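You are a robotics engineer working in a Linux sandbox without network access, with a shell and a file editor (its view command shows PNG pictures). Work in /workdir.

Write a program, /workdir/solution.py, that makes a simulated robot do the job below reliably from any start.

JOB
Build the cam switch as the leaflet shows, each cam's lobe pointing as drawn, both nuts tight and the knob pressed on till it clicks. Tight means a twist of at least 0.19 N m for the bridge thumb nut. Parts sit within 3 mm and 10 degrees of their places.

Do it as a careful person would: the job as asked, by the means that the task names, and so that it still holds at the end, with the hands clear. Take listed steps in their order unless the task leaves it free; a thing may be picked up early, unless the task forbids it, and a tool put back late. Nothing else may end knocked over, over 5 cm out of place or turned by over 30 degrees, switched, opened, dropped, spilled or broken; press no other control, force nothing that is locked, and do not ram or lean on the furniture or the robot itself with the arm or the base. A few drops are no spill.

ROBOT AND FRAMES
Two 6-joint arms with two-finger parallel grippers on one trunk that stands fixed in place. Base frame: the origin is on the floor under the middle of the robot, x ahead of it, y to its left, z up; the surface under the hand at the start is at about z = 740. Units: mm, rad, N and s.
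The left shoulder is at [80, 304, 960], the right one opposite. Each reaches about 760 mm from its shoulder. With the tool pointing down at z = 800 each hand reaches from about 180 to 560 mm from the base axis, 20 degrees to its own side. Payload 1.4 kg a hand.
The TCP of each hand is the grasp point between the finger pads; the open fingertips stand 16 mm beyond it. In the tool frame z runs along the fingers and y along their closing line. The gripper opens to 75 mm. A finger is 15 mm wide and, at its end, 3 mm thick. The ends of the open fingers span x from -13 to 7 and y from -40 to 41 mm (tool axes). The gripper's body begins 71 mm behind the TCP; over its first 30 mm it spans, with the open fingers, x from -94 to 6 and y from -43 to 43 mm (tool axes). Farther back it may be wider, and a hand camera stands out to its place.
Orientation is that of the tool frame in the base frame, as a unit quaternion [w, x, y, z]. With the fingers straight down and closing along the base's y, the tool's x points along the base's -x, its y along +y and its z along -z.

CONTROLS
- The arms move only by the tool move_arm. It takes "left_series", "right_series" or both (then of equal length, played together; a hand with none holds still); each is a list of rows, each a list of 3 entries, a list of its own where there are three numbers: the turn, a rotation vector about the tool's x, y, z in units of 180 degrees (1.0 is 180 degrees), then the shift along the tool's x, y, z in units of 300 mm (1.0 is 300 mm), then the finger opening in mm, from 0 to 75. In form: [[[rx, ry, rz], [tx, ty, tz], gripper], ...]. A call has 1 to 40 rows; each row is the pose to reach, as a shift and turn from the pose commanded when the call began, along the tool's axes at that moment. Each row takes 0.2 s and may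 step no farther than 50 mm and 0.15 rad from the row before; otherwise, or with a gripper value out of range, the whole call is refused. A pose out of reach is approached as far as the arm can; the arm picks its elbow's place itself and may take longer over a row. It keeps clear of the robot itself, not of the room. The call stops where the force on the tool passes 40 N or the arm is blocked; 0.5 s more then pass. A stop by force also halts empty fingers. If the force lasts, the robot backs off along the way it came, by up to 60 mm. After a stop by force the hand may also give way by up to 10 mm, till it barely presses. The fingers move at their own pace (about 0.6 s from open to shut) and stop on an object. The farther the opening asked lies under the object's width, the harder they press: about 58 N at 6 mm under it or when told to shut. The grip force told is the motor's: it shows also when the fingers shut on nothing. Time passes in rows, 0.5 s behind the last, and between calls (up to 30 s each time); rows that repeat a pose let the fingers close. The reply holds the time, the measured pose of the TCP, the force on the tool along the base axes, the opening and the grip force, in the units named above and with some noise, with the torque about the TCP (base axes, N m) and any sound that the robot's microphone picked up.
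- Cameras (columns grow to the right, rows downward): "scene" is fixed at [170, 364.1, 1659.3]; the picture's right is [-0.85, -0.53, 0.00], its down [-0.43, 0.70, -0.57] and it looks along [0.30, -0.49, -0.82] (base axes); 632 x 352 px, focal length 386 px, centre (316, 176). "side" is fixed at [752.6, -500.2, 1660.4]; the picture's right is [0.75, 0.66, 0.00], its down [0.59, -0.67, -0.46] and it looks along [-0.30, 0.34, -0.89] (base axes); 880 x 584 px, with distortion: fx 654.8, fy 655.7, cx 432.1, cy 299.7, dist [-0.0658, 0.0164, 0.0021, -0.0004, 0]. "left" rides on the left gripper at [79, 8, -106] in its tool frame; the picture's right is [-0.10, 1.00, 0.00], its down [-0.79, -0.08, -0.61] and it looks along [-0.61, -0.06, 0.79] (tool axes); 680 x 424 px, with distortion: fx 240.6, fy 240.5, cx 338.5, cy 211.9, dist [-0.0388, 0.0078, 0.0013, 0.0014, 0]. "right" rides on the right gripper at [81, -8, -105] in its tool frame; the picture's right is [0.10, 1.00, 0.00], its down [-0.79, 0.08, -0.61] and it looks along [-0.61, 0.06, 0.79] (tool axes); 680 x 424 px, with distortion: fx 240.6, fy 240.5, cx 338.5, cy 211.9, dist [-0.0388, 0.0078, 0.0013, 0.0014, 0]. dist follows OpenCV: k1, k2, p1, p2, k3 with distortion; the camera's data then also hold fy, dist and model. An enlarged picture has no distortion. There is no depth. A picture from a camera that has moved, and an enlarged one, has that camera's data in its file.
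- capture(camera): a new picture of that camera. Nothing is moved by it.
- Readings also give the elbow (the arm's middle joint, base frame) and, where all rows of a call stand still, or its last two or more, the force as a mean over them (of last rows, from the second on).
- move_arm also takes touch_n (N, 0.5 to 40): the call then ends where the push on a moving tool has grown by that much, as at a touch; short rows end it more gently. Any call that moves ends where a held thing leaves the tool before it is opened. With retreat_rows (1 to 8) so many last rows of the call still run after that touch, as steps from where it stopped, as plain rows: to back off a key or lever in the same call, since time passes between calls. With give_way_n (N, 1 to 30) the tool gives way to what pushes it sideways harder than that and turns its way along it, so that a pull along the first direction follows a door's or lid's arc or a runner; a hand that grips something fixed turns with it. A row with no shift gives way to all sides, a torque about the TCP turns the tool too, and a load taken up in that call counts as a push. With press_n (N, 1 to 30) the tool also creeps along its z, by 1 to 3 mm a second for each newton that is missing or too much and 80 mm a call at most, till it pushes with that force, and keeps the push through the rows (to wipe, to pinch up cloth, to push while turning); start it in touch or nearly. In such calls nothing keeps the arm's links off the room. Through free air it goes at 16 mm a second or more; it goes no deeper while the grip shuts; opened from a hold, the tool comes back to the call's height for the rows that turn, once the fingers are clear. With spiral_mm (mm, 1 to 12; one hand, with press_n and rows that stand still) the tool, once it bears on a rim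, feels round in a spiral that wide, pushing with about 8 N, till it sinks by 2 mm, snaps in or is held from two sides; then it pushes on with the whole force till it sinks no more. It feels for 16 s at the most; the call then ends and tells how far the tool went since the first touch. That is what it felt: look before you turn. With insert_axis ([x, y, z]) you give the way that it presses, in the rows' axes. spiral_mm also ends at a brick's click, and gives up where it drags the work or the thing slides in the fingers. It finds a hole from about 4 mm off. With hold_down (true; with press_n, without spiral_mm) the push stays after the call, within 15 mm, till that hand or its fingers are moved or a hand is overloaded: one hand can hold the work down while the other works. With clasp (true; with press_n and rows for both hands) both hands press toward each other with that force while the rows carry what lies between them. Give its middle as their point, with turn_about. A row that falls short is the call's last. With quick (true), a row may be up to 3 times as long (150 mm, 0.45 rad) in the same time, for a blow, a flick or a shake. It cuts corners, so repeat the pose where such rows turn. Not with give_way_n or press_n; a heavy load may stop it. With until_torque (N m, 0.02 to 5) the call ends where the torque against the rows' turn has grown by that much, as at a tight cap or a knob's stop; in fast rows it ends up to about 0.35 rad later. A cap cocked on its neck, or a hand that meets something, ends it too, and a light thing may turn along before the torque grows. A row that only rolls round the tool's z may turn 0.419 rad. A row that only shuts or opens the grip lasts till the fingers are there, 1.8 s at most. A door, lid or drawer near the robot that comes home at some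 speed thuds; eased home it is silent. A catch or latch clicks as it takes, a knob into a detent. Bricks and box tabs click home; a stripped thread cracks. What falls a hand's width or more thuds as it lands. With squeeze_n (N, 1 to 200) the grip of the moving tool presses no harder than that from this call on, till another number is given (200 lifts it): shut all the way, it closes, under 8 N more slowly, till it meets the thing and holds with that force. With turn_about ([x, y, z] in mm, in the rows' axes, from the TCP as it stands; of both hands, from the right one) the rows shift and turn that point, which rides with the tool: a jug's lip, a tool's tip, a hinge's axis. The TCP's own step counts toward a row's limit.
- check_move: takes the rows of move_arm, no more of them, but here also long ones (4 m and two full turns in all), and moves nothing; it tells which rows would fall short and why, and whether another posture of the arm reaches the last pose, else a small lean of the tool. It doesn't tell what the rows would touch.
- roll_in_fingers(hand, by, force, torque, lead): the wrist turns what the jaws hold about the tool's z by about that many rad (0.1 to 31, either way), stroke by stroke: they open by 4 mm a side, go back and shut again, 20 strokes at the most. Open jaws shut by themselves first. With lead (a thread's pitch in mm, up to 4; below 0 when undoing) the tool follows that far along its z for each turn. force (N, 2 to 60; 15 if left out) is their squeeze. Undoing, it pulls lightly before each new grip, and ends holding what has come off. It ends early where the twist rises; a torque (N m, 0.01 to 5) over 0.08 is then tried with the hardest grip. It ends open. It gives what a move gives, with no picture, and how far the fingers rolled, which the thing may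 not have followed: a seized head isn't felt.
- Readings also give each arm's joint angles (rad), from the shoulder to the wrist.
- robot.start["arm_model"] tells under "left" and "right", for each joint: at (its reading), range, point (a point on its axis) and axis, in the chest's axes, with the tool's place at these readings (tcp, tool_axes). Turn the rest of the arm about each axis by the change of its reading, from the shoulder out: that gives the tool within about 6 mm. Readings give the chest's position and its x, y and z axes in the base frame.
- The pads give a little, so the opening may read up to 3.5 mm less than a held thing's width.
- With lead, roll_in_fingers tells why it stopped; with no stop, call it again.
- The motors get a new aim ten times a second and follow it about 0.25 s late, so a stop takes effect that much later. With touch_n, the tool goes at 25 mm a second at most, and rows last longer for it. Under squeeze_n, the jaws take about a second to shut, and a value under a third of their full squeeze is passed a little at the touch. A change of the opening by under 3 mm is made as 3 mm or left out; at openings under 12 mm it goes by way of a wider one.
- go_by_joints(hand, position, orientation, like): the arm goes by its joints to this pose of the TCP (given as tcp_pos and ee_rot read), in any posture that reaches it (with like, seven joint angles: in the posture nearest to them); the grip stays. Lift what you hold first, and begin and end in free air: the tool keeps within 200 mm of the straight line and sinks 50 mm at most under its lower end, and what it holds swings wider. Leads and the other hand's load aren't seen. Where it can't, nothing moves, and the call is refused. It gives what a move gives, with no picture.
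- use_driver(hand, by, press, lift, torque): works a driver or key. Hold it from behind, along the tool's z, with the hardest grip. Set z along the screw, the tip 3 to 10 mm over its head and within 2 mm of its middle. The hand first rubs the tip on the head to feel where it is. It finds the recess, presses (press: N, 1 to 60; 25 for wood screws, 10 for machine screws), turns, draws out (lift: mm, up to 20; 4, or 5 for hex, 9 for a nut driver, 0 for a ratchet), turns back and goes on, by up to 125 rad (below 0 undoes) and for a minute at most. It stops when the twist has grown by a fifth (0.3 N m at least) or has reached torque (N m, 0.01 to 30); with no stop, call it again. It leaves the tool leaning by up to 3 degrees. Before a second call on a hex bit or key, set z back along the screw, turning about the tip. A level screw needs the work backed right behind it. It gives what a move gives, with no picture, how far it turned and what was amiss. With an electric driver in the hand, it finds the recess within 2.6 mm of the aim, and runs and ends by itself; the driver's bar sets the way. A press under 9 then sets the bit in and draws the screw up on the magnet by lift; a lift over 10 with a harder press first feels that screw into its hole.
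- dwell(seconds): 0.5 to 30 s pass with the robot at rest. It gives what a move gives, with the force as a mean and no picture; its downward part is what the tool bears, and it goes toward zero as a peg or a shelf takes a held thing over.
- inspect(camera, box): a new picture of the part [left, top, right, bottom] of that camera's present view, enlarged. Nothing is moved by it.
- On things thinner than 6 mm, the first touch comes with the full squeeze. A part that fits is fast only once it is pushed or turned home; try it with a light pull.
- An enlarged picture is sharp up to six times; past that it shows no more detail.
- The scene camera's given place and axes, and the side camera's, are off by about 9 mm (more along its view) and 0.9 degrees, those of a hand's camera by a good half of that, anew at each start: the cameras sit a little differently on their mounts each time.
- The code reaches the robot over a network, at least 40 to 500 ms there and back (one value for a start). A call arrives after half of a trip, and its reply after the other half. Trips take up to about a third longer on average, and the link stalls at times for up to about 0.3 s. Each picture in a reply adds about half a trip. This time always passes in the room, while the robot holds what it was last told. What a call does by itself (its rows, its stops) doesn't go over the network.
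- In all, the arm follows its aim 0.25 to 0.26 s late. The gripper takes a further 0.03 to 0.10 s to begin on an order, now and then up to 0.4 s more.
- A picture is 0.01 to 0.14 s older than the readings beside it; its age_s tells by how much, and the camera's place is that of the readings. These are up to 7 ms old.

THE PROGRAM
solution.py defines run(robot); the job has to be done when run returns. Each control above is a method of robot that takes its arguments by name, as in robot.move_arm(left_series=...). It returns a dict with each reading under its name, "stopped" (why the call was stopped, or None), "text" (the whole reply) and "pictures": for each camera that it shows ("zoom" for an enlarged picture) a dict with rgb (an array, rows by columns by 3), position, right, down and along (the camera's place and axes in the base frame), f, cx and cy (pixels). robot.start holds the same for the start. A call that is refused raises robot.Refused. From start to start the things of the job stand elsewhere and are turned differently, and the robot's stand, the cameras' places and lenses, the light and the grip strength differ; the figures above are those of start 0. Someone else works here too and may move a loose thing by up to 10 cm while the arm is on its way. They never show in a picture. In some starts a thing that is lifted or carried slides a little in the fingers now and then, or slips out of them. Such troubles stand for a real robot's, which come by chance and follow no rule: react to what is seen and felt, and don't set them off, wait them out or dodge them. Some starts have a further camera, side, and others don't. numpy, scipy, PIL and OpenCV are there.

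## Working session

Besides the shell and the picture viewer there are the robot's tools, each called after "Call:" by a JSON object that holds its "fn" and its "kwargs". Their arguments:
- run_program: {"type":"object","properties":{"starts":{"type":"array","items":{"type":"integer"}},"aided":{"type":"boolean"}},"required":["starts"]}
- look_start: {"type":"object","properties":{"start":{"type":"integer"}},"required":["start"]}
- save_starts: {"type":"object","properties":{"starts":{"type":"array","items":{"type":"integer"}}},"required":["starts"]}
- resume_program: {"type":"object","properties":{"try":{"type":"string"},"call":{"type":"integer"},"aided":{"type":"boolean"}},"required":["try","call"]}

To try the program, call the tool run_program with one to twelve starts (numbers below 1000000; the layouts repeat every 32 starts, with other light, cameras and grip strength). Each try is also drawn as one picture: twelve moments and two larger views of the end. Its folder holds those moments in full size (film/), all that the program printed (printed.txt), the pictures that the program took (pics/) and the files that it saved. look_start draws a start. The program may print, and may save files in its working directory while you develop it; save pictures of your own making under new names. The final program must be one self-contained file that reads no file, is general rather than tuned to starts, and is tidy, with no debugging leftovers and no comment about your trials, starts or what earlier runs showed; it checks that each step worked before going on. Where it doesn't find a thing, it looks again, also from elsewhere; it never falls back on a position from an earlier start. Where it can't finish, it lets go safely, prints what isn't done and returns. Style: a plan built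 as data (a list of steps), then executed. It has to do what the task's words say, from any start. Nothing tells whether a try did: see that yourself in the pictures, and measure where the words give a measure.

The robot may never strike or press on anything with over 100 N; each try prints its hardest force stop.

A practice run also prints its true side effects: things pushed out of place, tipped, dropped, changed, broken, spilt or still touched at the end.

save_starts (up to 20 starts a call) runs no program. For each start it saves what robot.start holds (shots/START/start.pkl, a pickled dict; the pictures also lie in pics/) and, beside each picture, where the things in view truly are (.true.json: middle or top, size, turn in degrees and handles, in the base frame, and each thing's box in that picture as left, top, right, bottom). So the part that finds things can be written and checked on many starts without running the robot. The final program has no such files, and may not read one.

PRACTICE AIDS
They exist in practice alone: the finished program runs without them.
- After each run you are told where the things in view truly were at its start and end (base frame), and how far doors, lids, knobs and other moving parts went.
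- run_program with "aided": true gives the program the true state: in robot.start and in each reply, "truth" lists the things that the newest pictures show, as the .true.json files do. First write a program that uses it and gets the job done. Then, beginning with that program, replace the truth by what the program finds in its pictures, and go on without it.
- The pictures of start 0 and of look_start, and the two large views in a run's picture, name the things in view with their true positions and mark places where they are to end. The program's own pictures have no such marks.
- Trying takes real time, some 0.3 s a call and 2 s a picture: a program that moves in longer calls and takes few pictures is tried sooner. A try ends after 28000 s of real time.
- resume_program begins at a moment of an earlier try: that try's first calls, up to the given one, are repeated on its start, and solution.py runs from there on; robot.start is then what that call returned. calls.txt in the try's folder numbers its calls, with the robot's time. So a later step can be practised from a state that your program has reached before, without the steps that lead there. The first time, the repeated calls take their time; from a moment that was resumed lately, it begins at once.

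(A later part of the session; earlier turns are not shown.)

```bash
cd /workdir; cat src/80_build.py
```

```text
# ---------------------------------------------------------------- building

TRIES = 25  # moves for each step: rests on the table, checks and repairs included
SEARCHES = 4  # of the whole table
LOOKOUTS = [(290, 22, 520), (215, 0, 320)]  # the camera's x, the tool's tilt and the x of what it overlooks
PITCH = 1.0
TIGHT, ENOUGH = 0.36, 0.28  # N m: the twist aimed at, and that which will do where something gives


class Builder:
    def __init__(self, robot):
        self.setbacks = Trouble, robot.Refused, ValueError, cv2.error  # the last two come of pictures that fit nothing
        self.hands = [Hand(robot, side) for side in ("left", "right")]
        self.number = 0  # of the step in hand
        self.route = None
        self.base_lost = False
        self.rest = None  # the pose in which the part was set down
        self.last_seen = None  # the y at which it was last seen or held
        self.placer = None  # the hand that has brought it to its posts
        self.last_hold = None  # that hand's grip, its opening and the height that it can reach down to
        self.tried = []  # the tool poses with which it has been taken, or missed
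        self.searches = 0  # how often it has been looked for in vain
        self.misses = []  # the heights over the tips at which it was seen to stop in the present grip
        self.clicked = False  # whether the knob has been heard to click

    @property
    def step(self):
        return PLAN[self.number]

    @property
    def kind(self):
        return self.step.kind

    @property
    def holder(self):
        return next((hand for hand in self.hands if hand.grip is not None), None)

    def build(self):
        try:
            calibrate(self.hands)
            while self.number < len(PLAN):
                self.do_step()
                self.number += 1
        except self.setbacks as trouble:
            print(f"Stopped: {trouble}. Not done:", ", ".join(step.kind.name for step in PLAN[self.number:]))
        for _ in range(3):
            if self.attempt(self.withdraw):
                break

    def do_step(self):
        self.route = Route(self.hands, self.number)
        self.rest = self.last_seen = self.placer = None
        self.tried, self.searches = [], 0
        if not any(self.attempt(self.advance) for _ in range(TRIES) if self.searches < SEARCHES):
            raise Trouble(f"the {self.kind.name} could not be fitted")

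    def attempt(self, action):
        try:
            for hand in self.hands:
                if hand.grip is not None and (hand.width < 8 or hand.opening > 0):
                    hand.grip, self.last_seen = None, hand.tool[1, 3]
                if hand.grip is None and hand.opening == 0:
                    hand.set_opening(hand.width + 12)
            return action()
        except self.setbacks as trouble:
            trace('TROUBLE', trouble if isinstance(trouble, Trouble) else traceback.format_exc())
            print(f"Trying again: {trouble}.")
            return False

    def advance(self):
        """Does what the state of things asks for next. Says whether the step is done."""
        if self.base_lost:
            self.find_base_again()
        if self.placer and not self.holder:
            height = self.find_on_posts(self.placer)
            if height is not None:
                return self.step.finish(self, height)
            self.placer = None
        hand = self.holder or self.fetch()
        cost, spun, drop = self.route.seating(hand)
        detour, tool, rest = self.route.resting(hand)
        trace('route', self.number, hand.side, cost, drop, detour)
        if cost > detour or not hand.grip_seen or len(self.misses) > 9:
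            self.set_down(hand, tool, rest)
        else:
            hand.grip = spun @ hand.grip
            self.thread(hand, drop)
            self.slide(hand, drop)
        return False

    def withdraw(self):
        if self.holder:
            self.set_down(self.holder, *self.route.resting(self.holder)[1:])
        for hand in self.hands:
            hand.park()
        return True

    def use(self, hand):
        """Gets the other arm out of the way."""
        for other in self.hands:
            if other is not hand:
                other.park()
        return hand

    # ---- seeing

    def screens(self, hand):
        return [hand.fingers(), (assembly(self.number), hand.base)]

    def sightings(self):
        """Yields (hand, pose, surroundings) for parts of the step's kind, looking from more and more places."""
        kind, (left, right) = self.kind, self.hands
        rest, self.rest = self.rest, None
        if rest is not None:
            yield None, rest, bare_table
        side = 1 if kind in (BARRIER, SWITCH, NUT) else -1
        ys = [left.base[1, 3] + side * aside for aside in (255, 0, -255, 450, -450)]
        for y, (x, tilt, middle) in product(ys if self.last_seen is None else [self.last_seen] + ys, LOOKOUTS):
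            forth, aside = ring(35, SEARCHES - 1, start=60)[self.searches - 1] if self.searches else (0, 0)
            hand, R = left if y > 0 else right, pointing(0, tilt)
            stands = pose([x + forth, y + 2 * aside, 1070] - R @ hand.mount[:3, 3] - np.outer(np.arange(0, 120, 20), UP), R)
            stands = stands[hand.slack(stands) > 0.03]
            if not len(stands):
                continue
            self.use(hand).travel(stands[0], 75)
            survey = Survey(hand.look(level(rect(340, 520, (middle, y)), TABLE)), self.screens(hand), y)
            for place in survey.places(kind):
                view = hand.look(span(place, kind.radius + 12))
                T, score = recognise(kind, view, place, 6 + kind.radius / 2, self.screens(hand))
                trace('spot', kind.name, place, score, score > 0 and has_colour(kind, view, T, survey.table_tone))
                if score > GOOD_FIT - 0.04 * self.searches and has_colour(kind, view, T, survey.table_tone):
                    yield hand, T, survey.surroundings(kind, T)

    def spot_again(self, hand, T, radius):
        """Measures a loose part from near by."""
        kind, middle = self.kind, at(T, self.kind.middle)
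        view = hand.look(span(middle, 0.8 * kind.radius + radius))
        found, score = track(kind.shape, [view], T, radius, self.screens(hand), rz([0, -8, 8]))
        if score < 0.6:
            other = recognise(kind, view, middle, radius, self.screens(hand))
            found, score = other if score_of(other) > max(score + 0.03, GOOD_FIT) else (found, score)
        trace('again', score, at(found, kind.middle) - middle, np.degrees(turn_of(found @ inv(T))))
        if score < GOOD_FIT - 0.06 * min(3, len(self.tried)):
            raise Trouble(f"the {kind.name} is no longer where it was seen")
        return kind.like(found, T)

    def see_grip(self, hand, view=None):
        """Measures how the part sits in the fingers."""
        kind, hand.grip_seen = self.kind, False
        if hand.width < 8:
            raise Trouble(f"the {kind.name} has slipped out")
        view = view or hand.look(at(hand.tool @ inv(hand.grip), kind.middle + 1.5 * (kind.shape.corners - kind.middle)))
        guess, screens = hand.tool @ inv(hand.grip), self.screens(hand)
        fits = [kind.fit(view, guess, (6, 3, 3), screens)]
        if fits[0][1] < 0.7:
            guesses = search(kind.shape, kind.slid(view, hand.tool, hand.grip), view, view.f / 12, 3, screens)
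            fits += [kind.fit(view, T, (12, 6, 3, 3), screens) for T in guesses[:15 if kind.long else 5]]
        T, score = max(fits, key=lambda found: found[1] + 0.03 * (found is fits[0])
                       - 0.002 * degrees_of(inv(guess) @ kind.like(found[0], guess)))
        trace(' grip', score, hand.width, (inv(guess) @ T)[:3, 3], np.degrees(turn_of(inv(guess) @ T)))
        if score < 0.45:
            raise Trouble(f"the {kind.name} cannot be made out in the hand")
        hand.grip, hand.grip_seen = inv(kind.like(T, guess)) @ hand.tool, True

    def see_base(self, hand):
        """Measures the base, and the part in the hand over it. Gives a close picture of the posts and the part."""
        step = self.step
        part = hand.base @ step.seat if hand.grip is None else hand.tool @ inv(hand.grip)
        tips = at(hand.base, span(np.r_[step.seat[:2, 3], step.tip - 8], 20))
        views = [hand.look(at(hand.base, BASE_SPAN)), hand.look(np.vstack([tips, at(part, step.kind.shape.corners)]))]
        screens = [hand.fingers(), (step.kind.shape, part if hand.grip is None else hand.tool @ inv(hand.grip))]
        shape, guess, spread = assembly(self.number), levelled(hand.base), [20, 20, 3, 0.6, 0.6, 8]
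        T, score = track(shape, views, guess, 15, screens, spread=spread)
        if score < 0.58:
            T, score = max([(T, score), track(shape, views, guess, 30, screens, rz([0, -5, 5, -10, 10]), spread)], key=score_of)
        trace(' base', score, at(T, step.seat[:3, 3]) - at(hand.base, step.seat[:3, 3]), np.degrees(turn_of(inv(hand.base) @ T)))
        if score < 0.53:
            self.base_lost = True
            raise Trouble("the base is not where it was")
        hand.base = T
        if hand.grip is not None:
            self.see_grip(hand, views[-1])
        return views[-1]

    def find_base_again(self):
        hand = self.use(self.holder or self.placer or self.hands[0])
        moved = levelled(find_base(hand, assembly(self.number))[1]) @ inv(levelled(hand.base))
        moved[2, 3] = 0
        for hand in self.hands:
            hand.base = moved @ hand.base
        self.route, self.base_lost = Route(self.hands, self.number), False

    def height_on_posts(self, hand):
        """How high over its seat the part is seen on its posts, or None."""
        step, view = self.step, self.see_base(hand)
        guesses = [hand.base @ shifted(step.seat, UP * height) for height in np.arange(0, step.travel, 4)]
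        guesses += search(step.kind.shape, guesses, view, view.f / 40, 3, self.screens(hand))[:2]
        fits = [fit([(step.kind.shape, view)], T, (9, 5, 3, 3), self.screens(hand), [0.7, 0.7, 4, 1, 1, 2]) for T in guesses]
        T, score = max(fits, key=score_of)
        *aside, height = (inv(hand.base @ step.seat) @ T)[:3, 3]
        trace('SEAT', self.number, score, np.r_[aside, height], np.degrees(turn_of(inv(hand.base @ step.seat) @ T)))
        return height if score > 0.52 and norm(aside) < 3.5 else None

    def find_on_posts(self, hand):
        """The same, looking from other sides if need be."""
        height, middle = self.height_on_posts(hand), at(hand.base @ self.step.seat, self.kind.middle)
        for yaw in (-40, 40, 0):
            stand = viewing(hand, middle, heading(middle - hand.chain.foot) + yaw, 15, 230)
            if height is None and hand.slack(stand) > 0.05:
                hand.travel(stand, 60)
                height = self.height_on_posts(hand)
        return height

    def held(self, hand):
        """The held part's pose relative to its seat, in the base's axes."""
        M = inv(hand.base) @ hand.tool @ inv(hand.grip)
        return pose(M[:3, 3] - self.step.seat[:3, 3], M[:3, :3] @ self.step.seat[:3, :3].T)

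    def over_seat(self, hand, height, grip=None):
        """The tool's pose with the part that high over its seat."""
        return hand.base @ shifted(self.step.seat, UP * height) @ (hand.grip if grip is None else grip)

    # ---- taking and setting down

    def fetch(self):
        """Finds a part and takes it; gives the hand that holds it."""
        for seer, T, surroundings in self.sightings():
            options = [(hand, *self.route.grasp(hand, T, surroundings, self.tried)) for hand in self.hands]
            hand, cost, tool, opening = min(options, key=lambda option: option[1] + 0.2 * (option[0] is not seer))
            trace('fetch', self.kind.name, hand.side, np.array([o[1] for o in options]), T[:3, 3], lean(T @ pose(R=rx(180))), lean(tool), opening)
            if np.isfinite(cost):
                self.last_seen, self.misses = T[1, 3], []
                try:
                    self.take(self.use(hand), T, surroundings, tool, opening)
                finally:
                    self.tried.append(tool)
                return hand
        self.searches += 1
        raise Trouble(f"no {self.kind.name} is found within reach")

    def take(self, hand, T, surroundings, tool, opening):
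        hand.travel(shifted(tool, upward(tool) * 38), min(75, opening + 14))
        T = self.spot_again(hand, T, 22)
        cost, tool, opening = self.route.grasp(hand, T, surroundings, self.tried, hand.tool)
        if not np.isfinite(cost):
            raise Trouble(f"there is no room to take the {self.kind.name}")
        way, grip = upward(tool), inv(T) @ tool
        hand.glide(shifted(tool, way * 30), hand.swung(tool, 7), opening=opening)
        for _ in range(3):
            T = self.spot_again(hand, T, 6)
            tools = T @ self.kind.spins @ grip
            tool = tools[np.argmax((tools[:, :3, :3] * hand.tool[:3, :3]).sum((1, 2)))]
            if degrees_of(inv(hand.tool) @ tool) > 25:
                self.rest = T
                raise Trouble(f"the {self.kind.name} lies otherwise than it seemed")
            if hand.line_up(tool, PAD, 1.5):
                break
        for extra in (1, 2.5, 4):
            left = at(hand.tool, PAD)[2] - at(tool, PAD)[2]
            if left > 1:
                hand.sink(left + extra)
                trace('sunk', left, at(hand.tool, PAD) - at(tool, PAD))
        hand.shut()
        hand.grip = inv(T) @ hand.tool
        hand.grip[:3, 3] -= hand.grip[:3, 1] * (hand.grip[:3, 1] @ (hand.grip[:3, 3] - grip[:3, 3]))
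        hand.grip = self.kind.swung(hand.grip)
        trace('closed', hand.width, hand.reply[hand.side + '_grasp_force'])
        if hand.width < 8:
            hand.set_opening(opening)
        hand.glide(shifted(hand.tool, way * 40))
        if hand.opening > 0:
            raise Trouble(f"the fingers missed the {self.kind.name}")
        self.see_grip(hand)

    def let_go(self, hand, rise):
        hand.set_opening(min(75, hand.width + 12))
        hand.grip = None
        hand.glide(shifted(hand.tool, UP * rise))

    def set_down(self, hand, tool, rest):
        hand.travel(shifted(tool, UP * 12))
        hand.glide(shifted(tool, UP * -4), free=False)
        trace('down', hand.tool[:3, 3] - tool[:3, 3])
        self.rest, self.last_seen, self.placer = rest, tool[1, 3], None
        self.let_go(hand, 35)

    # ---- fitting

    def thread(self, hand, drop):
        """Gets the held part started on its posts."""
        step, planned = self.step, hand.grip
        hand.travel(hand.swung(self.over_seat(hand, step.travel), 2.5 * HOVER))
        self.placer, self.last_hold = hand, (hand.grip, hand.width + 12, drop)
        self.see_base(hand)
        for patience in range(20):
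            if norm((inv(planned) @ hand.grip)[:3, 3]) > 5 or degrees_of(inv(planned) @ hand.grip) > 7:
                raise Trouble(f"the {self.kind.name} has slid in the fingers")
            entry, point = shifted(self.over_seat(hand, step.travel - 0.5), self.allowance(hand)), inv(hand.grip)[:3, 3]
            steps, shifts = hand.steps_to(entry, point)
            gap, tilt = -shifts[1, 2], degrees_between((hand.forward(hand.q + steps) @ inv(entry))[:3, 2], UP)
            trace('gap', gap, self.held(hand)[:2, 3], np.degrees(turn_of(self.held(hand))), tilt)
            if not 3 < gap < HOVER + 6 or tilt > 3 or np.abs(steps[WRIST]).max() > np.radians(1.5):
                hand.glide(hand.swung(entry, 10 + max(0, 3 - gap) / 2), free=gap > 3)
            elif hand.line_up(entry, point, step.play * (1 + patience / 20), self.kind.reach):
                hand.sink(gap + 9)
                if self.entered(hand):
                    return
                self.misses.append(self.held(hand)[2, 3] - step.travel)
                hand.glide(shifted(hand.tool, UP * HOVER))
            self.see_base(hand)
        raise Trouble(f"the {self.kind.name} does not go over its posts")

    def allowance(self, hand):
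        """How far aside to aim after misses: the height at which the part stopped shows how its distance was misjudged."""
        if not self.misses:
            return np.zeros(3)
        sight = (hand.tool @ inv(hand.grip) - hand.tool @ hand.mount)[:3, 3]
        error = np.median(self.misses) + 0.7
        along = np.clip((error - np.clip(error, -0.5, 0.5)) * sight[:2] / sight[2], -1.3, 1.3)
        count = len(self.misses)
        return np.r_[along * (count % 4 > 0) + ring(0.7, 5)[2 * count % 5] * (count > 2), 0]

    def entered(self, hand):
        """Whether the part is seen well on its posts; where that is in doubt it is pushed on first."""
        step = self.step
        for push in (8, 10, 0):
            self.see_base(hand)
            held = self.held(hand)
            trace('entered', held[:3, 3] - UP * step.travel, np.degrees(turn_of(held)))
            if held[2, 3] > step.travel - 2 or norm(held[:2, 3]) > 3.5 or degrees_of(held) > 7:
                return False
            if held[2, 3] < max(step.travel - 4.5, step.stop + 2.5):
                return True
            if push:
                hand.glide(self.over_seat(hand, held[2, 3] - push), free=False)
        return False

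    def slide(self, hand, drop):
        """Guides the part down its posts as far as the hand can follow, centring it where it catches, and lets go."""
        stalls = 0
        while stalls < 3 and (height := self.held(hand)[2, 3]) > drop + 2.5:
            hand.glide(self.over_seat(hand, max(height - 16, drop)), free=False)
            trace('slide', self.held(hand)[:3, 3], np.degrees(turn_of(self.held(hand))))
            if self.held(hand)[2, 3] > height - 1.5:
                stalls += 1
                hand.sink(-3)
                self.see_base(hand)
                hand.line_up(self.over_seat(hand, self.held(hand)[2, 3] - 2), inv(hand.grip)[:3, 3], 0.4, self.kind.reach)
                hand.sink(7 + 2 * stalls)
                trace('stall', self.held(hand)[:3, 3], np.degrees(turn_of(self.held(hand))))
        self.let_go(hand, self.step.travel + 2 * HOVER - self.held(hand)[2, 3])

    def straddle(self, hand, grip, opening, height):
        """Brings the open fingers round the part where it is on its posts."""
        self.placer = self.use(hand)
        hand.travel(self.over_seat(hand, self.step.travel + HOVER, grip), opening)
        self.see_base(hand)
        hand.glide(self.over_seat(hand, height, grip), free=False)

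    def settle(self, height):
        """A sliding part is done once it is down; one that has caught is taken again and guided on."""
        if height < 2:
            return True
        hand, (grip, opening, drop) = self.placer, self.last_hold
        self.straddle(hand, grip, opening, height)
        hand.shut()
        hand.grip = grip
        self.see_base(hand)
        self.slide(hand, min(drop, height - 3))
        return False

    def screw_home(self, height):
        """Runs the nut down with a light grip, stroke by stroke, and then tightens it."""
        (hand, grips), height = best_stroke(self.hands, self.step), max(height, 0)
        gain = PITCH * STROKE_STEP * (len(grips) - 1) / 360
        middle = len(grips) // 2
        self.straddle(hand, grips[middle], 38, height)
        hand.follow(self.over_seat(hand, height, grips[middle::-1]))
        for _ in range(int(1.5 * height / gain / 5) + 3):
            needed, low = int((max(height, 0) + 0.2) / gain) + 1, height
            for count in range(min(needed, 5)):
                stroke = self.over_seat(hand, max(0, height - count * gain), grips)
                hand.shut(20)
                hand.follow(stroke, free=False, push=4)
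                trace('stroke', hand.width, hand.twist)
                hand.set_opening(38)
                hand.follow(stroke[::-1])
            tight = needed <= 5 and self.tighten(hand, self.over_seat(hand, 0, grips))
            height = self.height_on_posts(hand)
            if height is None or tight:
                break
        hand.follow(self.over_seat(hand, low, grips[:middle + 1]))
        hand.glide(shifted(hand.tool, UP * 2 * HOVER))
        return tight and height is not None and abs(height) < 1.8

    def tighten(self, hand, stroke):
        """One stroke with the full grip, feeling the twist after each few degrees. Says whether it got tight."""
        hand.shut()
        twists = []
        for tool in stroke[1:]:
            hand.follow([tool], free=False, push=8)
            twists.append(hand.twist)
            tight = twists[-1] > TIGHT or len(twists) > 3 and min(twists[-4:]) > ENOUGH
            if tight:
                break
        trace('tighten', np.array(twists))
        hand.set_opening(38)
        hand.follow(stroke[len(twists)::-1])
        return tight

    def press_home(self, height):
        """Presses the knob harder and harder till it clicks. It is done when after that it is seen to be down."""
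        if self.clicked and height < 1:
            return True
        hand, grips = best_stroke(self.hands, self.step)
        self.straddle(hand, grips[len(grips) // 2], 38, height)
        hand.shut()
        q = hand.q
        for force in range(10, 44, 4):
            hand.send([q + hand.pressing(q, force)] * 4)
            trace('press', force, hand.reply[hand.side + '_force'], hand.reply.get("heard"))
            if hand.reply.get("heard"):
                self.clicked = True
                break
        self.let_go(hand, 2 * HOVER)
        return False
```

```bash
cd /workdir; cat src/70_grips.py src/90_plan.py
```

```text
# ---------------------------------------------------------------- choosing grips
# Every choice has a cost that stands for its risk; what cannot be done costs inf.

REST_SPOTS = [(345, y, TABLE) for y in (-170, 0, 170)]
REST_COST = 2.0
HOVER = 14.0
MOST_LEAN = 52
STROKE_STEP = 5  # degrees
TIP_CORNERS = np.array([(7, 0, 16), (-5, 0, 16)]) - PAD
WOBBLES = np.array([about(PAD, R) for R in (rx(0), rx(8), rx(-8), rz(10), rz(-10))])
WOBBLE_COSTS = np.array([0, 0.7, 0.7, 0.7, 0.7])


@cache
def gripper_points(opening):
    return gripper_shape(opening, True).samples(5, 5)


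@cache
def assembly(count):
    """The base with the parts of the first so many steps on it. They have some play, so their edges count less."""
    shape = base_shape()
    for step in PLAN[:count]:
        shape.add(step.kind.shape, step.seat, 0.2)
    return shape


@cache
def skyline(count):
    return assembly(count).samples(9, np.array([2.5, 2.5, 1e3]))


def reach_cost(hand, tools):
    cost = np.full(tools.shape[:-2], np.inf)
    upright = lean(tools) < MOST_LEAN
    slack = hand.slack(tools[upright])
    cost[upright] = np.where(slack > 0.02, np.maximum(0, 0.6 - 3 * slack), np.inf)
    return cost


def rise(tools, opening, floor):
    """How far tools have to rise to clear a floor; what lies farther from the tips keeps more distance."""
    local = gripper_points(round(opening))
    points = local @ tools[:, :3, :3].transpose(0, 2, 1) + tools[:, None, :3, 3]
    return (floor(points) - points[..., 2] + 0.06 * (16 - local[:, 2])).max(1, initial=-np.inf)


def floor_round(hand, foot, surroundings):
    def floor(points):
        x, y, _ = np.moveaxis(np.abs(at(inv(hand.base), points)), -1, 0)
        base = BASE_HEIGHT + np.select([(x < 68) & (y < 28), (x < 75) & (y < 45)], [104, 16], -50)
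        return np.maximum(foot[2] + surroundings(points - foot), base)
    return floor


def upward(tools):
    """The steepest way out of a grip: square to the closing line."""
    way = UP - tools[..., 2, 1, None] * tools[..., :3, 1]
    return way / np.maximum(norm(way, axis=-1, keepdims=True), 1e-6)


def grasps(hand, kind, T, tools, later, surroundings):
    """Rates tool poses, indexed [..., jaw, roll], for taking a part at pose T.

    Gives their costs, the poses raised clear of the floor, and the openings to come with."""
    floor = floor_round(hand, kind.foot(T), surroundings)
    width, half, cost = (np.broadcast_to(data, tools.shape[:-2]).copy() for data in kind.jaw_data)
    cost += later + reach_cost(hand, tools) + np.maximum(0, lean(tools) - 25) / 50 + 1.5 * tools[..., 2, 1] ** 2
    cost[cost > np.sort(cost, axis=None)[:1200][-1]] = np.inf
    tools, openings = tools.copy(), width + 16
    for size in np.unique(width[np.isfinite(cost)]):
        some = np.isfinite(cost) & (width == size)
        way = upward(tools[some])
        shut, tight, roomy, wide = (rise(tools[some], size + 2 * gap, floor) / way[:, 2] for gap in (0, 4.5, 8, 12))
        lift = np.maximum(np.maximum(shut, tight) + 1, 0)
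        overlap = half[some] - lift - (TIP_CORNERS @ tools[some][:, :3, :3].transpose(0, 2, 1) @ way[..., None]).min((1, 2))
        cost[some] += np.where(overlap > 2.5, 0.15 * np.maximum(0, 7 - overlap), np.inf)
        cost[some] += 0.6 * (roomy > lift) + 0.2 * (wide > lift) + 0.05 * np.maximum(0, lift - 4)
        openings[some] -= 7 * (roomy > lift)
        tools[some] = shifted(tools[some], way * (lift - np.clip(6.5 - overlap, 0, 2.5))[:, None])
    return cost, tools, openings


@cache
def rests_of(kind):
    """The poses in which a part may be set down on the table, and by how much it may lean there."""
    rests = [(kind.lying(np.array(spot, float), yaw @ face), play) for spot in REST_SPOTS
             for yaw in rz(np.arange(0, 360, 30)) for face, play in kind.faces if play]
    return tuple(np.array(column) for column in zip(*rests))


@cache
def rest_costs(hand, kind):
    return np.array([grasps(hand, kind, T, T @ kind.grips, 0, bare_table)[0] for T in rests_of(kind)[0]])


def seatings(hand, number, grips, width):
    """Rates grips for seating a step's part, with the part's face and the posts in sight.

    Gives costs and the heights to let go at, by spin and grip."""
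    step = PLAN[number]
    tools = step.seat @ step.kind.spins[:, None] @ grips
    cost = reach_cost(hand, hand.base @ tools) + reach_cost(hand, hand.base @ shifted(tools, UP * (step.travel + 2 * HOVER)))
    edge_on = np.degrees(np.arccos(-tools[..., 2, :3] @ unit(PAD - hand.mount[:3, 3])))
    hiding = step.kind.radius + 35 - norm((tools @ hand.mount)[..., :2, 3] - step.seat[:2, 3], axis=-1)
    cost += np.maximum(0, lean(tools) - 20) / 25 + (np.maximum(0, edge_on - 60) + np.maximum(0, hiding)) / 8
    cost[cost > np.sort(cost, axis=None)[:400][-1]] = np.inf
    some, drop = np.isfinite(cost), np.full(cost.shape, step.stop)
    for opening in (width + 2.5, width + 13):
        shape, low = gripper_shape(round(opening * 2) / 2, True), []
        for T in inv(tools[some]):
            enter, leave = shape.crossings(at(T, skyline(number)), T[:3, 2], 0.8)
            low.append(-np.min(enter, where=enter < leave, initial=np.inf))
        around = rise(tools[some], opening, lambda p: np.where((np.abs(p[..., :2]) < [85, 55]).all(-1), PLATE_TOP, CLUTTER))
        drop[some] = np.max([drop[some], low, around], axis=0)
    return np.where(drop <= step.most_drop, cost + drop / 20, np.inf), drop


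def best_stroke(hands, step):
    """The hand and the run of grips with which it turns a round part on its post best: far, and with little lean."""
    angles, tilts, options = np.arange(75, -76, -STROKE_STEP), np.arange(0, 45, 3), []
    half = len(angles) // 2
    for hand in hands:
        seat = hand.base @ step.seat
        outward = heading(seat[:3, 3] - hand.chain.foot) - heading(seat[:3, 0])
        grips = pose([0, 0, 11.5], rz(angles) @ pointing(outward, tilts)[:, None]) @ pose(-PAD)
        free = np.minimum(*(hand.slack(shifted(seat, UP * height) @ grips) for height in (0, step.stop + 1))) > 0.04
        free[:, half] &= hand.slack(shifted(seat, UP * (step.travel + HOVER)) @ grips[:, half]) > 0
        for tilt, run, count in zip(tilts, grips, np.cumprod((free & free[:, ::-1])[:, half:], 1).sum(1)):
            if count > 4:
                options.append((tilt / 25 + 10 / count, hand, run[half - count + 1:half + count]))
    if not options:
        raise Trouble(f"the {step.kind.name} cannot be reached on its post")
    return min(options, key=lambda option: option[0])[1:]


class Route:
    """The cost that is left once a hand has a step's part in some grip, with rests on the table if need be."""

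    def __init__(self, hands, number):
        self.number, self.kind = number, PLAN[number].kind
        kind, plays = self.kind, rests_of(self.kind)[1][:, None, None]
        seated = {hand: np.array([seatings(hand, number, grips, width)[0].min(0)
                                  for grips, (width,) in zip(kind.grips, kind.jaw_data[0])]) for hand in hands}
        release = {hand: np.min([np.where(abs(tip) <= plays, np.roll(rest_costs(hand, kind), tip // 6, -1) + abs(tip) / 40, np.inf)
                                 for tip in range(-24, 25, 6)], axis=0) for hand in hands}
        self.left = {hand: seated[hand][kind.held_as] for hand in hands}
        for _ in range(4):
            self.from_rest = REST_COST + np.min([(rest_costs(hand, kind) + self.left[hand]).min((1, 2)) for hand in hands], axis=0)
            for hand in hands:
                self.left[hand] = np.minimum(seated[hand], (release[hand] + self.from_rest[:, None, None]).min(0))[kind.held_as]

    def grasp(self, hand, T, surroundings, tried, near=None):
        """The best way to take the part at pose T, as (cost, tool pose, opening).

        It keeps away from the tool poses that were tried before, and close to the one given as near."""
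        def angle_to(other):
            return np.arccos(np.clip(((tools[..., :3, :3] * other[:3, :3]).sum((-1, -2)) - 1) / 2, -1, 1))

        tools = (T @ self.kind.spins)[:, None, None, None] @ self.kind.grips @ WOBBLES[:, None, None]
        later = self.left[hand] + WOBBLE_COSTS[:, None, None] + (0 if near is None else 0.5 * angle_to(near))
        for other in tried:
            later = later + np.maximum(0, 1 - 1.5 * angle_to(other) - norm(tools[..., :3, 3] - other[:3, 3], axis=-1) / 100)
        cost, tools, openings = grasps(hand, self.kind, T, tools, later, surroundings)
        best = np.unravel_index(cost.argmin(), cost.shape)
        return cost[best], tools[best], openings[best]

    def seating(self, hand):
        """The best way to seat the held part, as (cost, spin, height over the seat to let go at)."""
        cost, drop = seatings(hand, self.number, hand.grip[None], hand.width + 2)
        return cost.min(), self.kind.spins[cost.argmin()], drop.flat[cost.argmin()]

    def resting(self, hand):
        """The best way to set the held part down, as (cost, tool pose, pose it will lie in).

        Where none leads on to the seat, it is laid down anyhow."""
        kind, tool = self.kind, pose([345, hand.sign * 170, TABLE], pointing(0, 10))
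        lift = max(TABLE - kind.lowest(tool @ inv(hand.grip)), *rise(tool[None], hand.width + 12, lambda points: TABLE))
        options = [(1e3, shifted(tool, UP * lift), None)]
        spun = kind.spins @ hand.grip
        grip = spun[np.argmax(np.abs(spun[:, 1, 1]))] if kind.round else hand.grip
        for rest, play, later in zip(*rests_of(kind), self.from_rest):
            if np.isfinite(later):
                tools = rest @ grip @ pose(PAD) @ pose(R=ry(np.arange(-play, play + 1, 6))) @ pose(-PAD)
                parts = tools @ inv(grip)
                tips = np.degrees(np.arccos(np.clip((parts @ inv(rest))[:, 2, 2], -1, 1)))
                tools = shifted(tools, np.outer([TABLE - kind.lowest(T) for T in parts], UP))
                fall = np.maximum(rise(tools, hand.width + 12, floor_round(hand, kind.foot(rest), bare_table)), 0)
                cost = later + reach_cost(hand, tools) + tips / 40 + np.maximum(0, lean(tools) - 25) / 50
                cost += np.where(fall < 8, np.maximum(fall - 3, 0) / 5, np.inf)
                options.append((cost.min(), shifted(tools, np.outer(fall, UP))[cost.argmin()], rest))
        return min(options, key=lambda option: option[0])


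# ---------------------------------------------------------------- the plan

@dataclass(frozen=True, eq=False)
class Step:
    kind: Kind
    seat: np.ndarray  # the part's pose on the finished base
    tip: float  # the height of the posts that it goes over
    play: float  # how far off it may be when it meets them
    finish: object  # what is done once it is on them
    stop: float = 0.0  # how high over its seat it comes to rest by itself

    @property
    def travel(self):
        return self.tip - self.seat[2, 3]

    @property
    def most_drop(self):
        return min(self.travel - 6, 40)


def leaflet():
    """The steps as the leaflet shows them. The lobes' headings count from the base's x."""
    steps = []
    for row, (cam, lobe) in enumerate([(RED_CAM, 90), (YELLOW_CAM, -90), (BLUE_CAM, 0), (WHITE_CAM, -90)]):
        height = 12.2 + row * 15.2
        steps += [Step(BARRIER, pose([*PIN_CENTRE, height]), PIN_TIP, 0.6, Builder.settle),
                  Step(SWITCH, pose([*PIN_CENTRE, height + 5.15]), PIN_TIP, 0.6, Builder.settle),
                  Step(cam, pose([*SHAFT, 13.2 + row * 15.3], rz(lobe)), SHAFT_TIP, 1.3, Builder.settle)]
    steps.append(Step(BRIDGE, pose([0, 0, SHOULDER]), STUD_TIP, 1.0, Builder.settle))
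    steps += [Step(NUT, pose([*stud, SHOULDER + 7.7]), STUD_TIP, 0.9, Builder.screw_home, 6.0) for stud in STUDS]
    steps.append(Step(KNOB, pose([*SHAFT, SHOULDER + 8.15]), SHAFT_TIP, 0.7, Builder.press_home, 1.2))
    return steps


PLAN = leaflet()


def run(robot):
    Builder(robot).build()
```

```bash
cd /workdir; cat src/10_geom.py src/20_vision.py
```

```text
"""Builds the cam switch with the two hand cameras as its only eyes.

Parts are found by fitting their edges, taken with a grip that also suits their seat (by way of
a rest on the table where no such grip is in reach), measured in the hand and steered onto their
posts by sight. Lengths are in mm; poses are 4 x 4 matrices; angles are in rad unless a name or
a helper (rx, ry, rz) says degrees.
"""
from dataclasses import dataclass
from functools import cache, cached_property
from itertools import combinations, product

import cv2
import numpy as np
from scipy import ndimage
from scipy.optimize import least_squares
from scipy.spatial import ConvexHull
from scipy.spatial.transform import Rotation

TABLE = 740.0
UP = np.array([0.0, 0.0, 1.0])
norm = np.linalg.norm


class Trouble(Exception):
    """Something did not go as planned; the step may be tried again."""


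# ---------------------------------------------------------------- poses

def turn(vector):
    return cv2.Rodrigues(np.asarray(vector, float))[0]


def turn_of(R):
    return Rotation.from_matrix(R[:3, :3]).as_rotvec()


def spin(axis, angle):
    """Turns about the x, y or z axis (0, 1, 2), one for each angle."""
    R = np.zeros(np.shape(angle) + (3, 3))
    i, j = (axis + 1) % 3, (axis + 2) % 3
    R[..., axis, axis] = 1
    R[..., i, i] = R[..., j, j] = np.cos(angle)
    R[..., j, i] = np.sin(angle)
    R[..., i, j] = -np.sin(angle)
    return R


def rx(degrees):
    return spin(0, np.radians(degrees))


def ry(degrees):
    return spin(1, np.radians(degrees))


def rz(degrees):
    return spin(2, np.radians(degrees))


def pose(p=(0, 0, 0), R=np.eye(3)):
    T = np.zeros(np.broadcast_shapes(np.shape(p)[:-1], np.shape(R)[:-2]) + (4, 4))
    T[..., :3, :3], T[..., :3, 3], T[..., 3, 3] = R, p, 1
    return T


def inv(T):
    return np.linalg.inv(T)


def at(T, points):
    return np.asarray(points, float) @ T[:3, :3].T + T[:3, 3]


def shifted(T, by):
    return pose(T[..., :3, 3] + by, T[..., :3, :3])


def about(point, R):
    """The motion that turns by R about a point."""
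    return pose(point - R @ point, R)


def blend(A, B, share):
    return pose(A[:3, 3] + share * (B[:3, 3] - A[:3, 3]), A[:3, :3] @ turn(share * turn_of(inv(A) @ B)))


def unit(v):
    return v / max(norm(v), 1e-9)


def degrees_of(T):
    return np.degrees(norm(turn_of(T)))


def degrees_between(a, b):
    return np.degrees(np.arccos(np.clip(unit(a) @ unit(b), -1, 1)))


def lean(tools):
    """Degrees by which the fingers are off straight down."""
    return np.degrees(np.arccos(np.clip(-tools[..., 2, 2], -1, 1)))


def heading(v):
    return np.degrees(np.arctan2(v[1], v[0]))


def wrapped(degrees):
    return (degrees + 180) % 360 - 180


def pointing(yaw, tilt):
    """Tool axes with a level closing line; the fingers point down and by tilt toward yaw."""
    return rz(yaw) @ ry(180 - tilt)


# ---------------------------------------------------------------- seeing

GOOD_FIT = 0.5
DIRECTIONS = 8  # edge directions told apart in the coarse search


def ring(radius, count, centre=(0, 0), start=0):
    angle = np.radians(start + np.arange(count) * 360 / count)
    return centre + radius * np.c_[np.cos(angle), np.sin(angle)]


def rect(length, width, centre=(0, 0)):
    return np.array([[-1, -1], [1, -1], [1, 1], [-1, 1]]) * [length / 2, width / 2] + centre


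def level(outline, z):
    return np.c_[outline, np.full(len(outline), z)]


class Shape:
    """Weighted edge points to look for, and convex solids that hide things or stand in the way."""

    def __init__(self):
        self.edge = np.zeros((0, 7))  # place, direction, weight
        self.cones = []
        self.planes = np.zeros((0, 4))
        self.first = []
        self.pieces = []
        self.corners = np.zeros((0, 3))

    def line(self, a, b, weight, count):
        if weight:
            self.edge = np.vstack([self.edge, self.dots(a, b, weight, count)])

    @staticmethod
    def dots(a, b, weight, count):
        a, b = np.array(a, float), np.array(b, float)
        share = 0.05 + 0.9 * (np.arange(count) + 0.5) / count
        return np.c_[a + np.outer(share, b - a), np.tile([*unit(b - a), weight], (count, 1))]

    def circle(self, centre, z, radius, weight, count, span=(0, 360)):
        angle = np.radians(span[0] + (np.arange(count) + 0.5) / count * (span[1] - span[0]))
        c, s = np.cos(angle), np.sin(angle)
        self.edge = np.vstack([self.edge, np.c_[level(centre + radius * np.c_[c, s], z), -s, c, 0 * s, weight + 0 * s]])

    def outline(self, corners, weight, count):
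        for a, b in zip(corners, np.roll(corners, 1, 0)):
            self.line(a, b, weight, count)

    def solid(self, *corners):
        corners = np.vstack(corners)
        self.first.append(len(self.planes))
        self.planes = np.vstack([self.planes, np.unique(ConvexHull(corners).equations.round(4), axis=0)])
        self.pieces.append(corners)
        self.corners = np.vstack(self.pieces)

    def prism(self, foot, top, weights, counts):
        """Weights are for the top, side and foot edges; counts for the level and the side edges."""
        self.solid(foot, top)
        self.outline(top, weights[0], counts[0])
        self.outline(foot, weights[2], counts[0])
        for a, b in zip(foot, top):
            self.line(a, b, weights[1], counts[1])

    def cone(self, centre, z0, r0, z1, r1, weight=0, count=0):
        self.solid(level(ring(r0, 16, centre), z0), level(ring(r1, 16, centre), z1))
        if weight:
            self.cones.append((np.array(centre), z0, r0, z1, r1, weight, count))

    def add(self, other, T, weight):
        """Takes in an upright shape at pose T, its edges weighted anew."""
        for corners in other.pieces:
            self.solid(at(T, corners))
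        place, way, weights = np.split(other.edge, [3, 6], 1)
        self.edge = np.vstack([self.edge, np.c_[at(T, place), way @ T[:3, :3].T, weight * weights]])

    def edges(self, eye):
        """The fixed edges and the outlines of the round faces as seen from the eye."""
        edges = [self.edge]
        for centre, z0, r0, z1, r1, weight, count in self.cones:
            toward = eye[:2] - centre
            cosine = (r0 + (r1 - r0) * (eye[2] - z0) / (z1 - z0)) / max(norm(toward), 1e-6)
            for side in (-1, 1) if abs(cosine) < 1 else ():
                angle = np.arctan2(toward[1], toward[0]) + side * np.arccos(cosine)
                out = np.array([np.cos(angle), np.sin(angle)])
                edges.append(self.dots([*centre + r0 * out, z0], [*centre + r1 * out, z1], weight, count))
        return np.vstack(edges)

    def crossings(self, starts, ways, margin):
        """Where lines enter and leave each solid, grown by a margin."""
        rate = np.atleast_2d(ways) @ self.planes[:, :3].T
        rate[np.abs(rate) < 1e-9] = 1e-9
        cross = (margin - starts @ self.planes[:, :3].T - self.planes[:, 3]) / rate
        return (np.maximum.reduceat(np.where(rate < 0, cross, -np.inf), self.first, axis=1),
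                np.minimum.reduceat(np.where(rate > 0, cross, np.inf), self.first, axis=1))

    def hides(self, eye, points, margin):
        enter, leave = self.crossings(eye, points - eye, margin)
        return ((enter < leave) & (enter < 1) & (leave > 0)).any(1)

    def samples(self, shares, cell):
        """Points on the solids, at most one in a cell of that size, the highest first."""
        points = np.array([a + share * (b - a) for corners in self.pieces for a, b in combinations(corners, 2)
                           for share in np.linspace(0, 1, shares)])
        points = np.vstack([self.corners, points])
        points = points[np.argsort(-points[:, 2], kind="stable")]
        return points[np.unique(np.floor(points / cell), axis=0, return_index=True)[1]]


class Slab(Shape):
    """A box with rounded edges; where its outline runs on them depends on the eye."""

    def __init__(self, length, width, height, radius):
        super().__init__()
        cut = 0.3 * radius
        outline = rect(length - 2 * cut, width - 2 * cut)
        self.prism(level(outline, cut), level(outline, height - cut), (1, 0.5, 0.7), (10, 2))
        self.radius = radius
        self.bulge = np.sign(self.edge[:, :3] - UP * height / 2) * (1 - np.abs(self.edge[:, 3:6])) / np.sqrt(2)

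    def edges(self, eye):
        edge = super().edges(eye)
        box = edge[:len(self.bulge)]
        across = np.cross(box[:, 3:6], eye - box[:, :3])
        across /= norm(across, axis=1, keepdims=True) + 1e-9
        share = (across * self.bulge).sum(1)
        inner = np.abs(share) < np.sqrt(0.5)
        box[:, :3] += across * (~inner * self.radius * (np.sign(share) - share))[:, None]
        box[inner, 6] *= 0.3
        return edge


class View:
    """An undistorted picture and the pose of the camera that took it."""

    def __init__(self, picture, camera):
        self.camera, self.f = camera, picture["f"]
        self.centre = np.array([picture["cx"], picture["cy"]]) - 0.5
        self.rgb = picture["rgb"]
        self.image = cv2.GaussianBlur(self.rgb.astype(np.float32), (0, 0), 0.8)
        self.size = np.array(self.rgb.shape[1::-1])

    def project(self, local):
        return local[..., :2] / np.maximum(local[..., 2:], 1e-3) * self.f + self.centre

    def pixel(self, points):
        return self.project(at(inv(self.camera), points))

    def ray(self, pixel):
        return unit(self.camera[:3, :3] @ [*(pixel - self.centre) / self.f, 1])

    def inside(self, pixels, border=3):
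        return ((pixels > border) & (pixels < self.size - 1 - border)).all(-1)

    def visible(self, shape, T, screens=()):
        """Edge points in sight, their weights, pixels and normals. Screens are (shape, pose) pairs."""
        M = inv(self.camera) @ T
        eye = inv(M)[:3, 3]
        edge = shape.edges(eye)
        local = at(M, edge[:, :3])
        edge = edge[(local[:, 2] > 20) & self.inside(self.project(local))]
        if shape.first:
            edge = edge[~shape.hides(eye, edge[:, :3], -0.15)]
        for screen, S in screens:
            edge = edge[~screen.hides(at(inv(S), self.camera[:3, 3]), at(inv(S) @ T, edge[:, :3]), 0.7)]
        local = at(M, edge[:, :3])
        pixels = self.project(local)
        along = self.project(local + 0.1 * edge[:, 3:6] @ M[:3, :3].T) - pixels
        length = norm(along, axis=1)
        keep = length > 0.012 * self.f / local[:, 2]
        normals = along[keep, ::-1] / length[keep, None] * [-1, 1]
        return edge[keep, :3], edge[keep, 6], pixels[keep], normals

    def edges_near(self, pixels, normals, reach):
        """The three strongest edges along each normal: their offsets and how sure they are."""
        steps = np.arange(-reach - 2, reach + 3)
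        profile = 0
        for aside in (-1.5, 0, 1.5):
            grid = (pixels + aside * normals[:, ::-1] * [1, -1])[:, None] + steps[:, None] * normals[:, None]
            profile = profile + cv2.remap(self.image, grid.astype(np.float32), None, cv2.INTER_LINEAR,
                                          borderMode=cv2.BORDER_REPLICATE) / 3
        slope = np.sqrt(((profile[:, 2:] - profile[:, :-2]) ** 2).mean(2)) / 2
        a, b, c = slope[:, :-2], slope[:, 1:-1], slope[:, 2:]
        strength = np.where((b > a) & (b >= c), b, 0)
        offset = steps[2:-2] + 0.5 * (a - c) / np.minimum(a - 2 * b + c, -1e-6) * (strength > 0)
        best = np.argsort(-strength, axis=1)[:, :3]
        strength = np.take_along_axis(strength, best, 1)
        sure = strength ** 2 / (strength ** 2 + 1.5 ** 2) * np.sqrt(strength / (strength[:, :1] + 1e-6))
        return np.take_along_axis(offset, best, 1), sure

    def edge_maps(self, shrink):
        """For each direction, how much more edge there is at a pixel than round it."""
        image = 16 * np.sqrt(cv2.resize(self.image, None, fx=1 / shrink, fy=1 / shrink, interpolation=cv2.INTER_AREA) + 4)
        gx, gy = cv2.Sobel(image, -1, 1, 0) / 8, cv2.Sobel(image, -1, 0, 1) / 8
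        a, b = (gx * gx - gy * gy).mean(2), 2 * (gx * gy).mean(2)
        strength, angle = np.hypot(a, b), np.arctan2(b, a)
        maps = []
        for k in range(DIRECTIONS):
            edge = strength / (strength + 1.5 ** 2) * np.maximum(np.cos(angle - 2 * np.pi * k / DIRECTIONS), 0) ** 2
            edge = (edge + cv2.dilate(edge, np.ones((3, 3), np.uint8))) / 2
            maps.append(edge - 0.6 * cv2.blur(edge, (13, 13)))
        return np.array(maps, np.float32)


def score_of(found):
    return found[1]


def search(shape, guesses, view, radius, shrink=2, screens=()):
    """Slides each guessed pose over the picture by up to radius pixels; gives them back best first."""
    r = int(radius / shrink)
    maps = np.pad(view.edge_maps(shrink), ((0, 0), (r + 1, r + 1), (r + 1, r + 1)))
    found = []
    for T in guesses:
        _, weights, pixels, normals = view.visible(shape, T, screens)
        if len(weights) < 12:
            continue
        bins = np.round(np.arctan2(normals[:, 1], normals[:, 0]) / np.pi * DIRECTIONS).astype(int) % DIRECTIONS
        votes = np.zeros((2 * r + 1, 2 * r + 1), np.float32)
        for k, (x, y), weight in zip(bins, ((pixels + 0.5) / shrink).astype(int) + 1, weights.astype(np.float32)):
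            votes += weight * maps[k, y:y + 2 * r + 1, x:x + 2 * r + 1]
        y, x = np.unravel_index(votes.argmax(), votes.shape)
        was, now = view.ray(pixels.mean(0)), view.ray(pixels.mean(0) + np.array([x - r, y - r]) * shrink)
        found.append((votes[y, x] / (weights.sum() + 10), about(view.camera[:3, 3], turn(np.cross(was, now))) @ T))
    return [T for _, T in sorted(found, key=lambda item: -item[0])]


def best_of(shape, guesses, view, radius, shrink, screens, count):
    fits = [fit([(shape, view)], T, (12, 6, 3, 3), screens) for T in search(shape, guesses, view, radius, shrink, screens)[:count]]
    return max(fits, key=score_of, default=(guesses[0], 0))


def track(shape, views, T, radius, screens, turns=(np.eye(3),), spread=None):
    """Finds a thing again within so many mm of a pose, or of that pose turned about its origin."""
    pixels = radius * views[0].f / norm(T[:3, 3] - views[0].camera[:3, 3])
    guesses = search(shape, [T @ pose(R=R) for R in turns], views[0], pixels, 3, screens)[:3]
    fits = [fit([(shape, view) for view in views], guess, (12, 6, 3, 3), screens, spread) for guess in [T, *guesses]]
    return max(fits, key=score_of)


def fit(sights, T, reaches=(12, 6, 3), screens=(), spread=None):
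    """Pulls a pose onto the edges in (shape, view) pairs. Gives the pose and the share of edges met.

    With spread (mm and degrees along and about the shape's axes) the first guess counts as a measurement."""
    guess, score = T, 0
    trust = np.zeros(6) if spread is None else 1 / (np.array(spread) * np.r_[1, 1, 1, np.radians([1, 1, 1])]) ** 2
    for reach in reaches:
        matches = []
        for shape, view in sights:
            points, weights, pixels, normals = view.visible(shape, T, screens)
            if len(points) > 2:
                offsets, sure = view.edges_near(pixels, normals, reach)
                matches.append((view, points, weights, normals, (pixels * normals).sum(1)[:, None] + offsets, sure))
        if not matches:
            return T, 0
        for sigma in np.maximum(reach * np.array([0.6, 0.4, 0.28, 0.2, 0.2]), 0.6):
            back = inv(T) @ guess
            H, g, met, total = np.diag(trust), trust * np.r_[back[:3, 3], turn_of(back)], 0, 5
            for view, points, weights, normals, targets, sure in matches:
                M = inv(view.camera) @ T
                local = at(M, points)
                miss = targets - (view.project(local) * normals).sum(1)[:, None]
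                pull = sure / (1 + (miss / sigma) ** 2) ** 2
                pick = np.arange(len(miss)), pull.argmax(1)
                slide = np.c_[normals, -(normals * local[:, :2]).sum(1) / local[:, 2]] * view.f / local[:, 2:] @ M[:3, :3]
                J = np.c_[slide, np.cross(points, slide)]
                w = pull[pick] * weights / sigma ** 2
                H, g = H + J.T @ (J * w[:, None]), g + J.T @ (w * miss[pick])
                met, total = met + weights @ (sure[pick] * np.exp(-miss[pick] ** 2 / 2)), total + weights.sum()
            step = np.linalg.solve(H + np.diag([0.02] * 3 + [30] * 3), g)
            T, score = T @ pose(step[:3], turn(step[3:])), met / total
    return T, score
```

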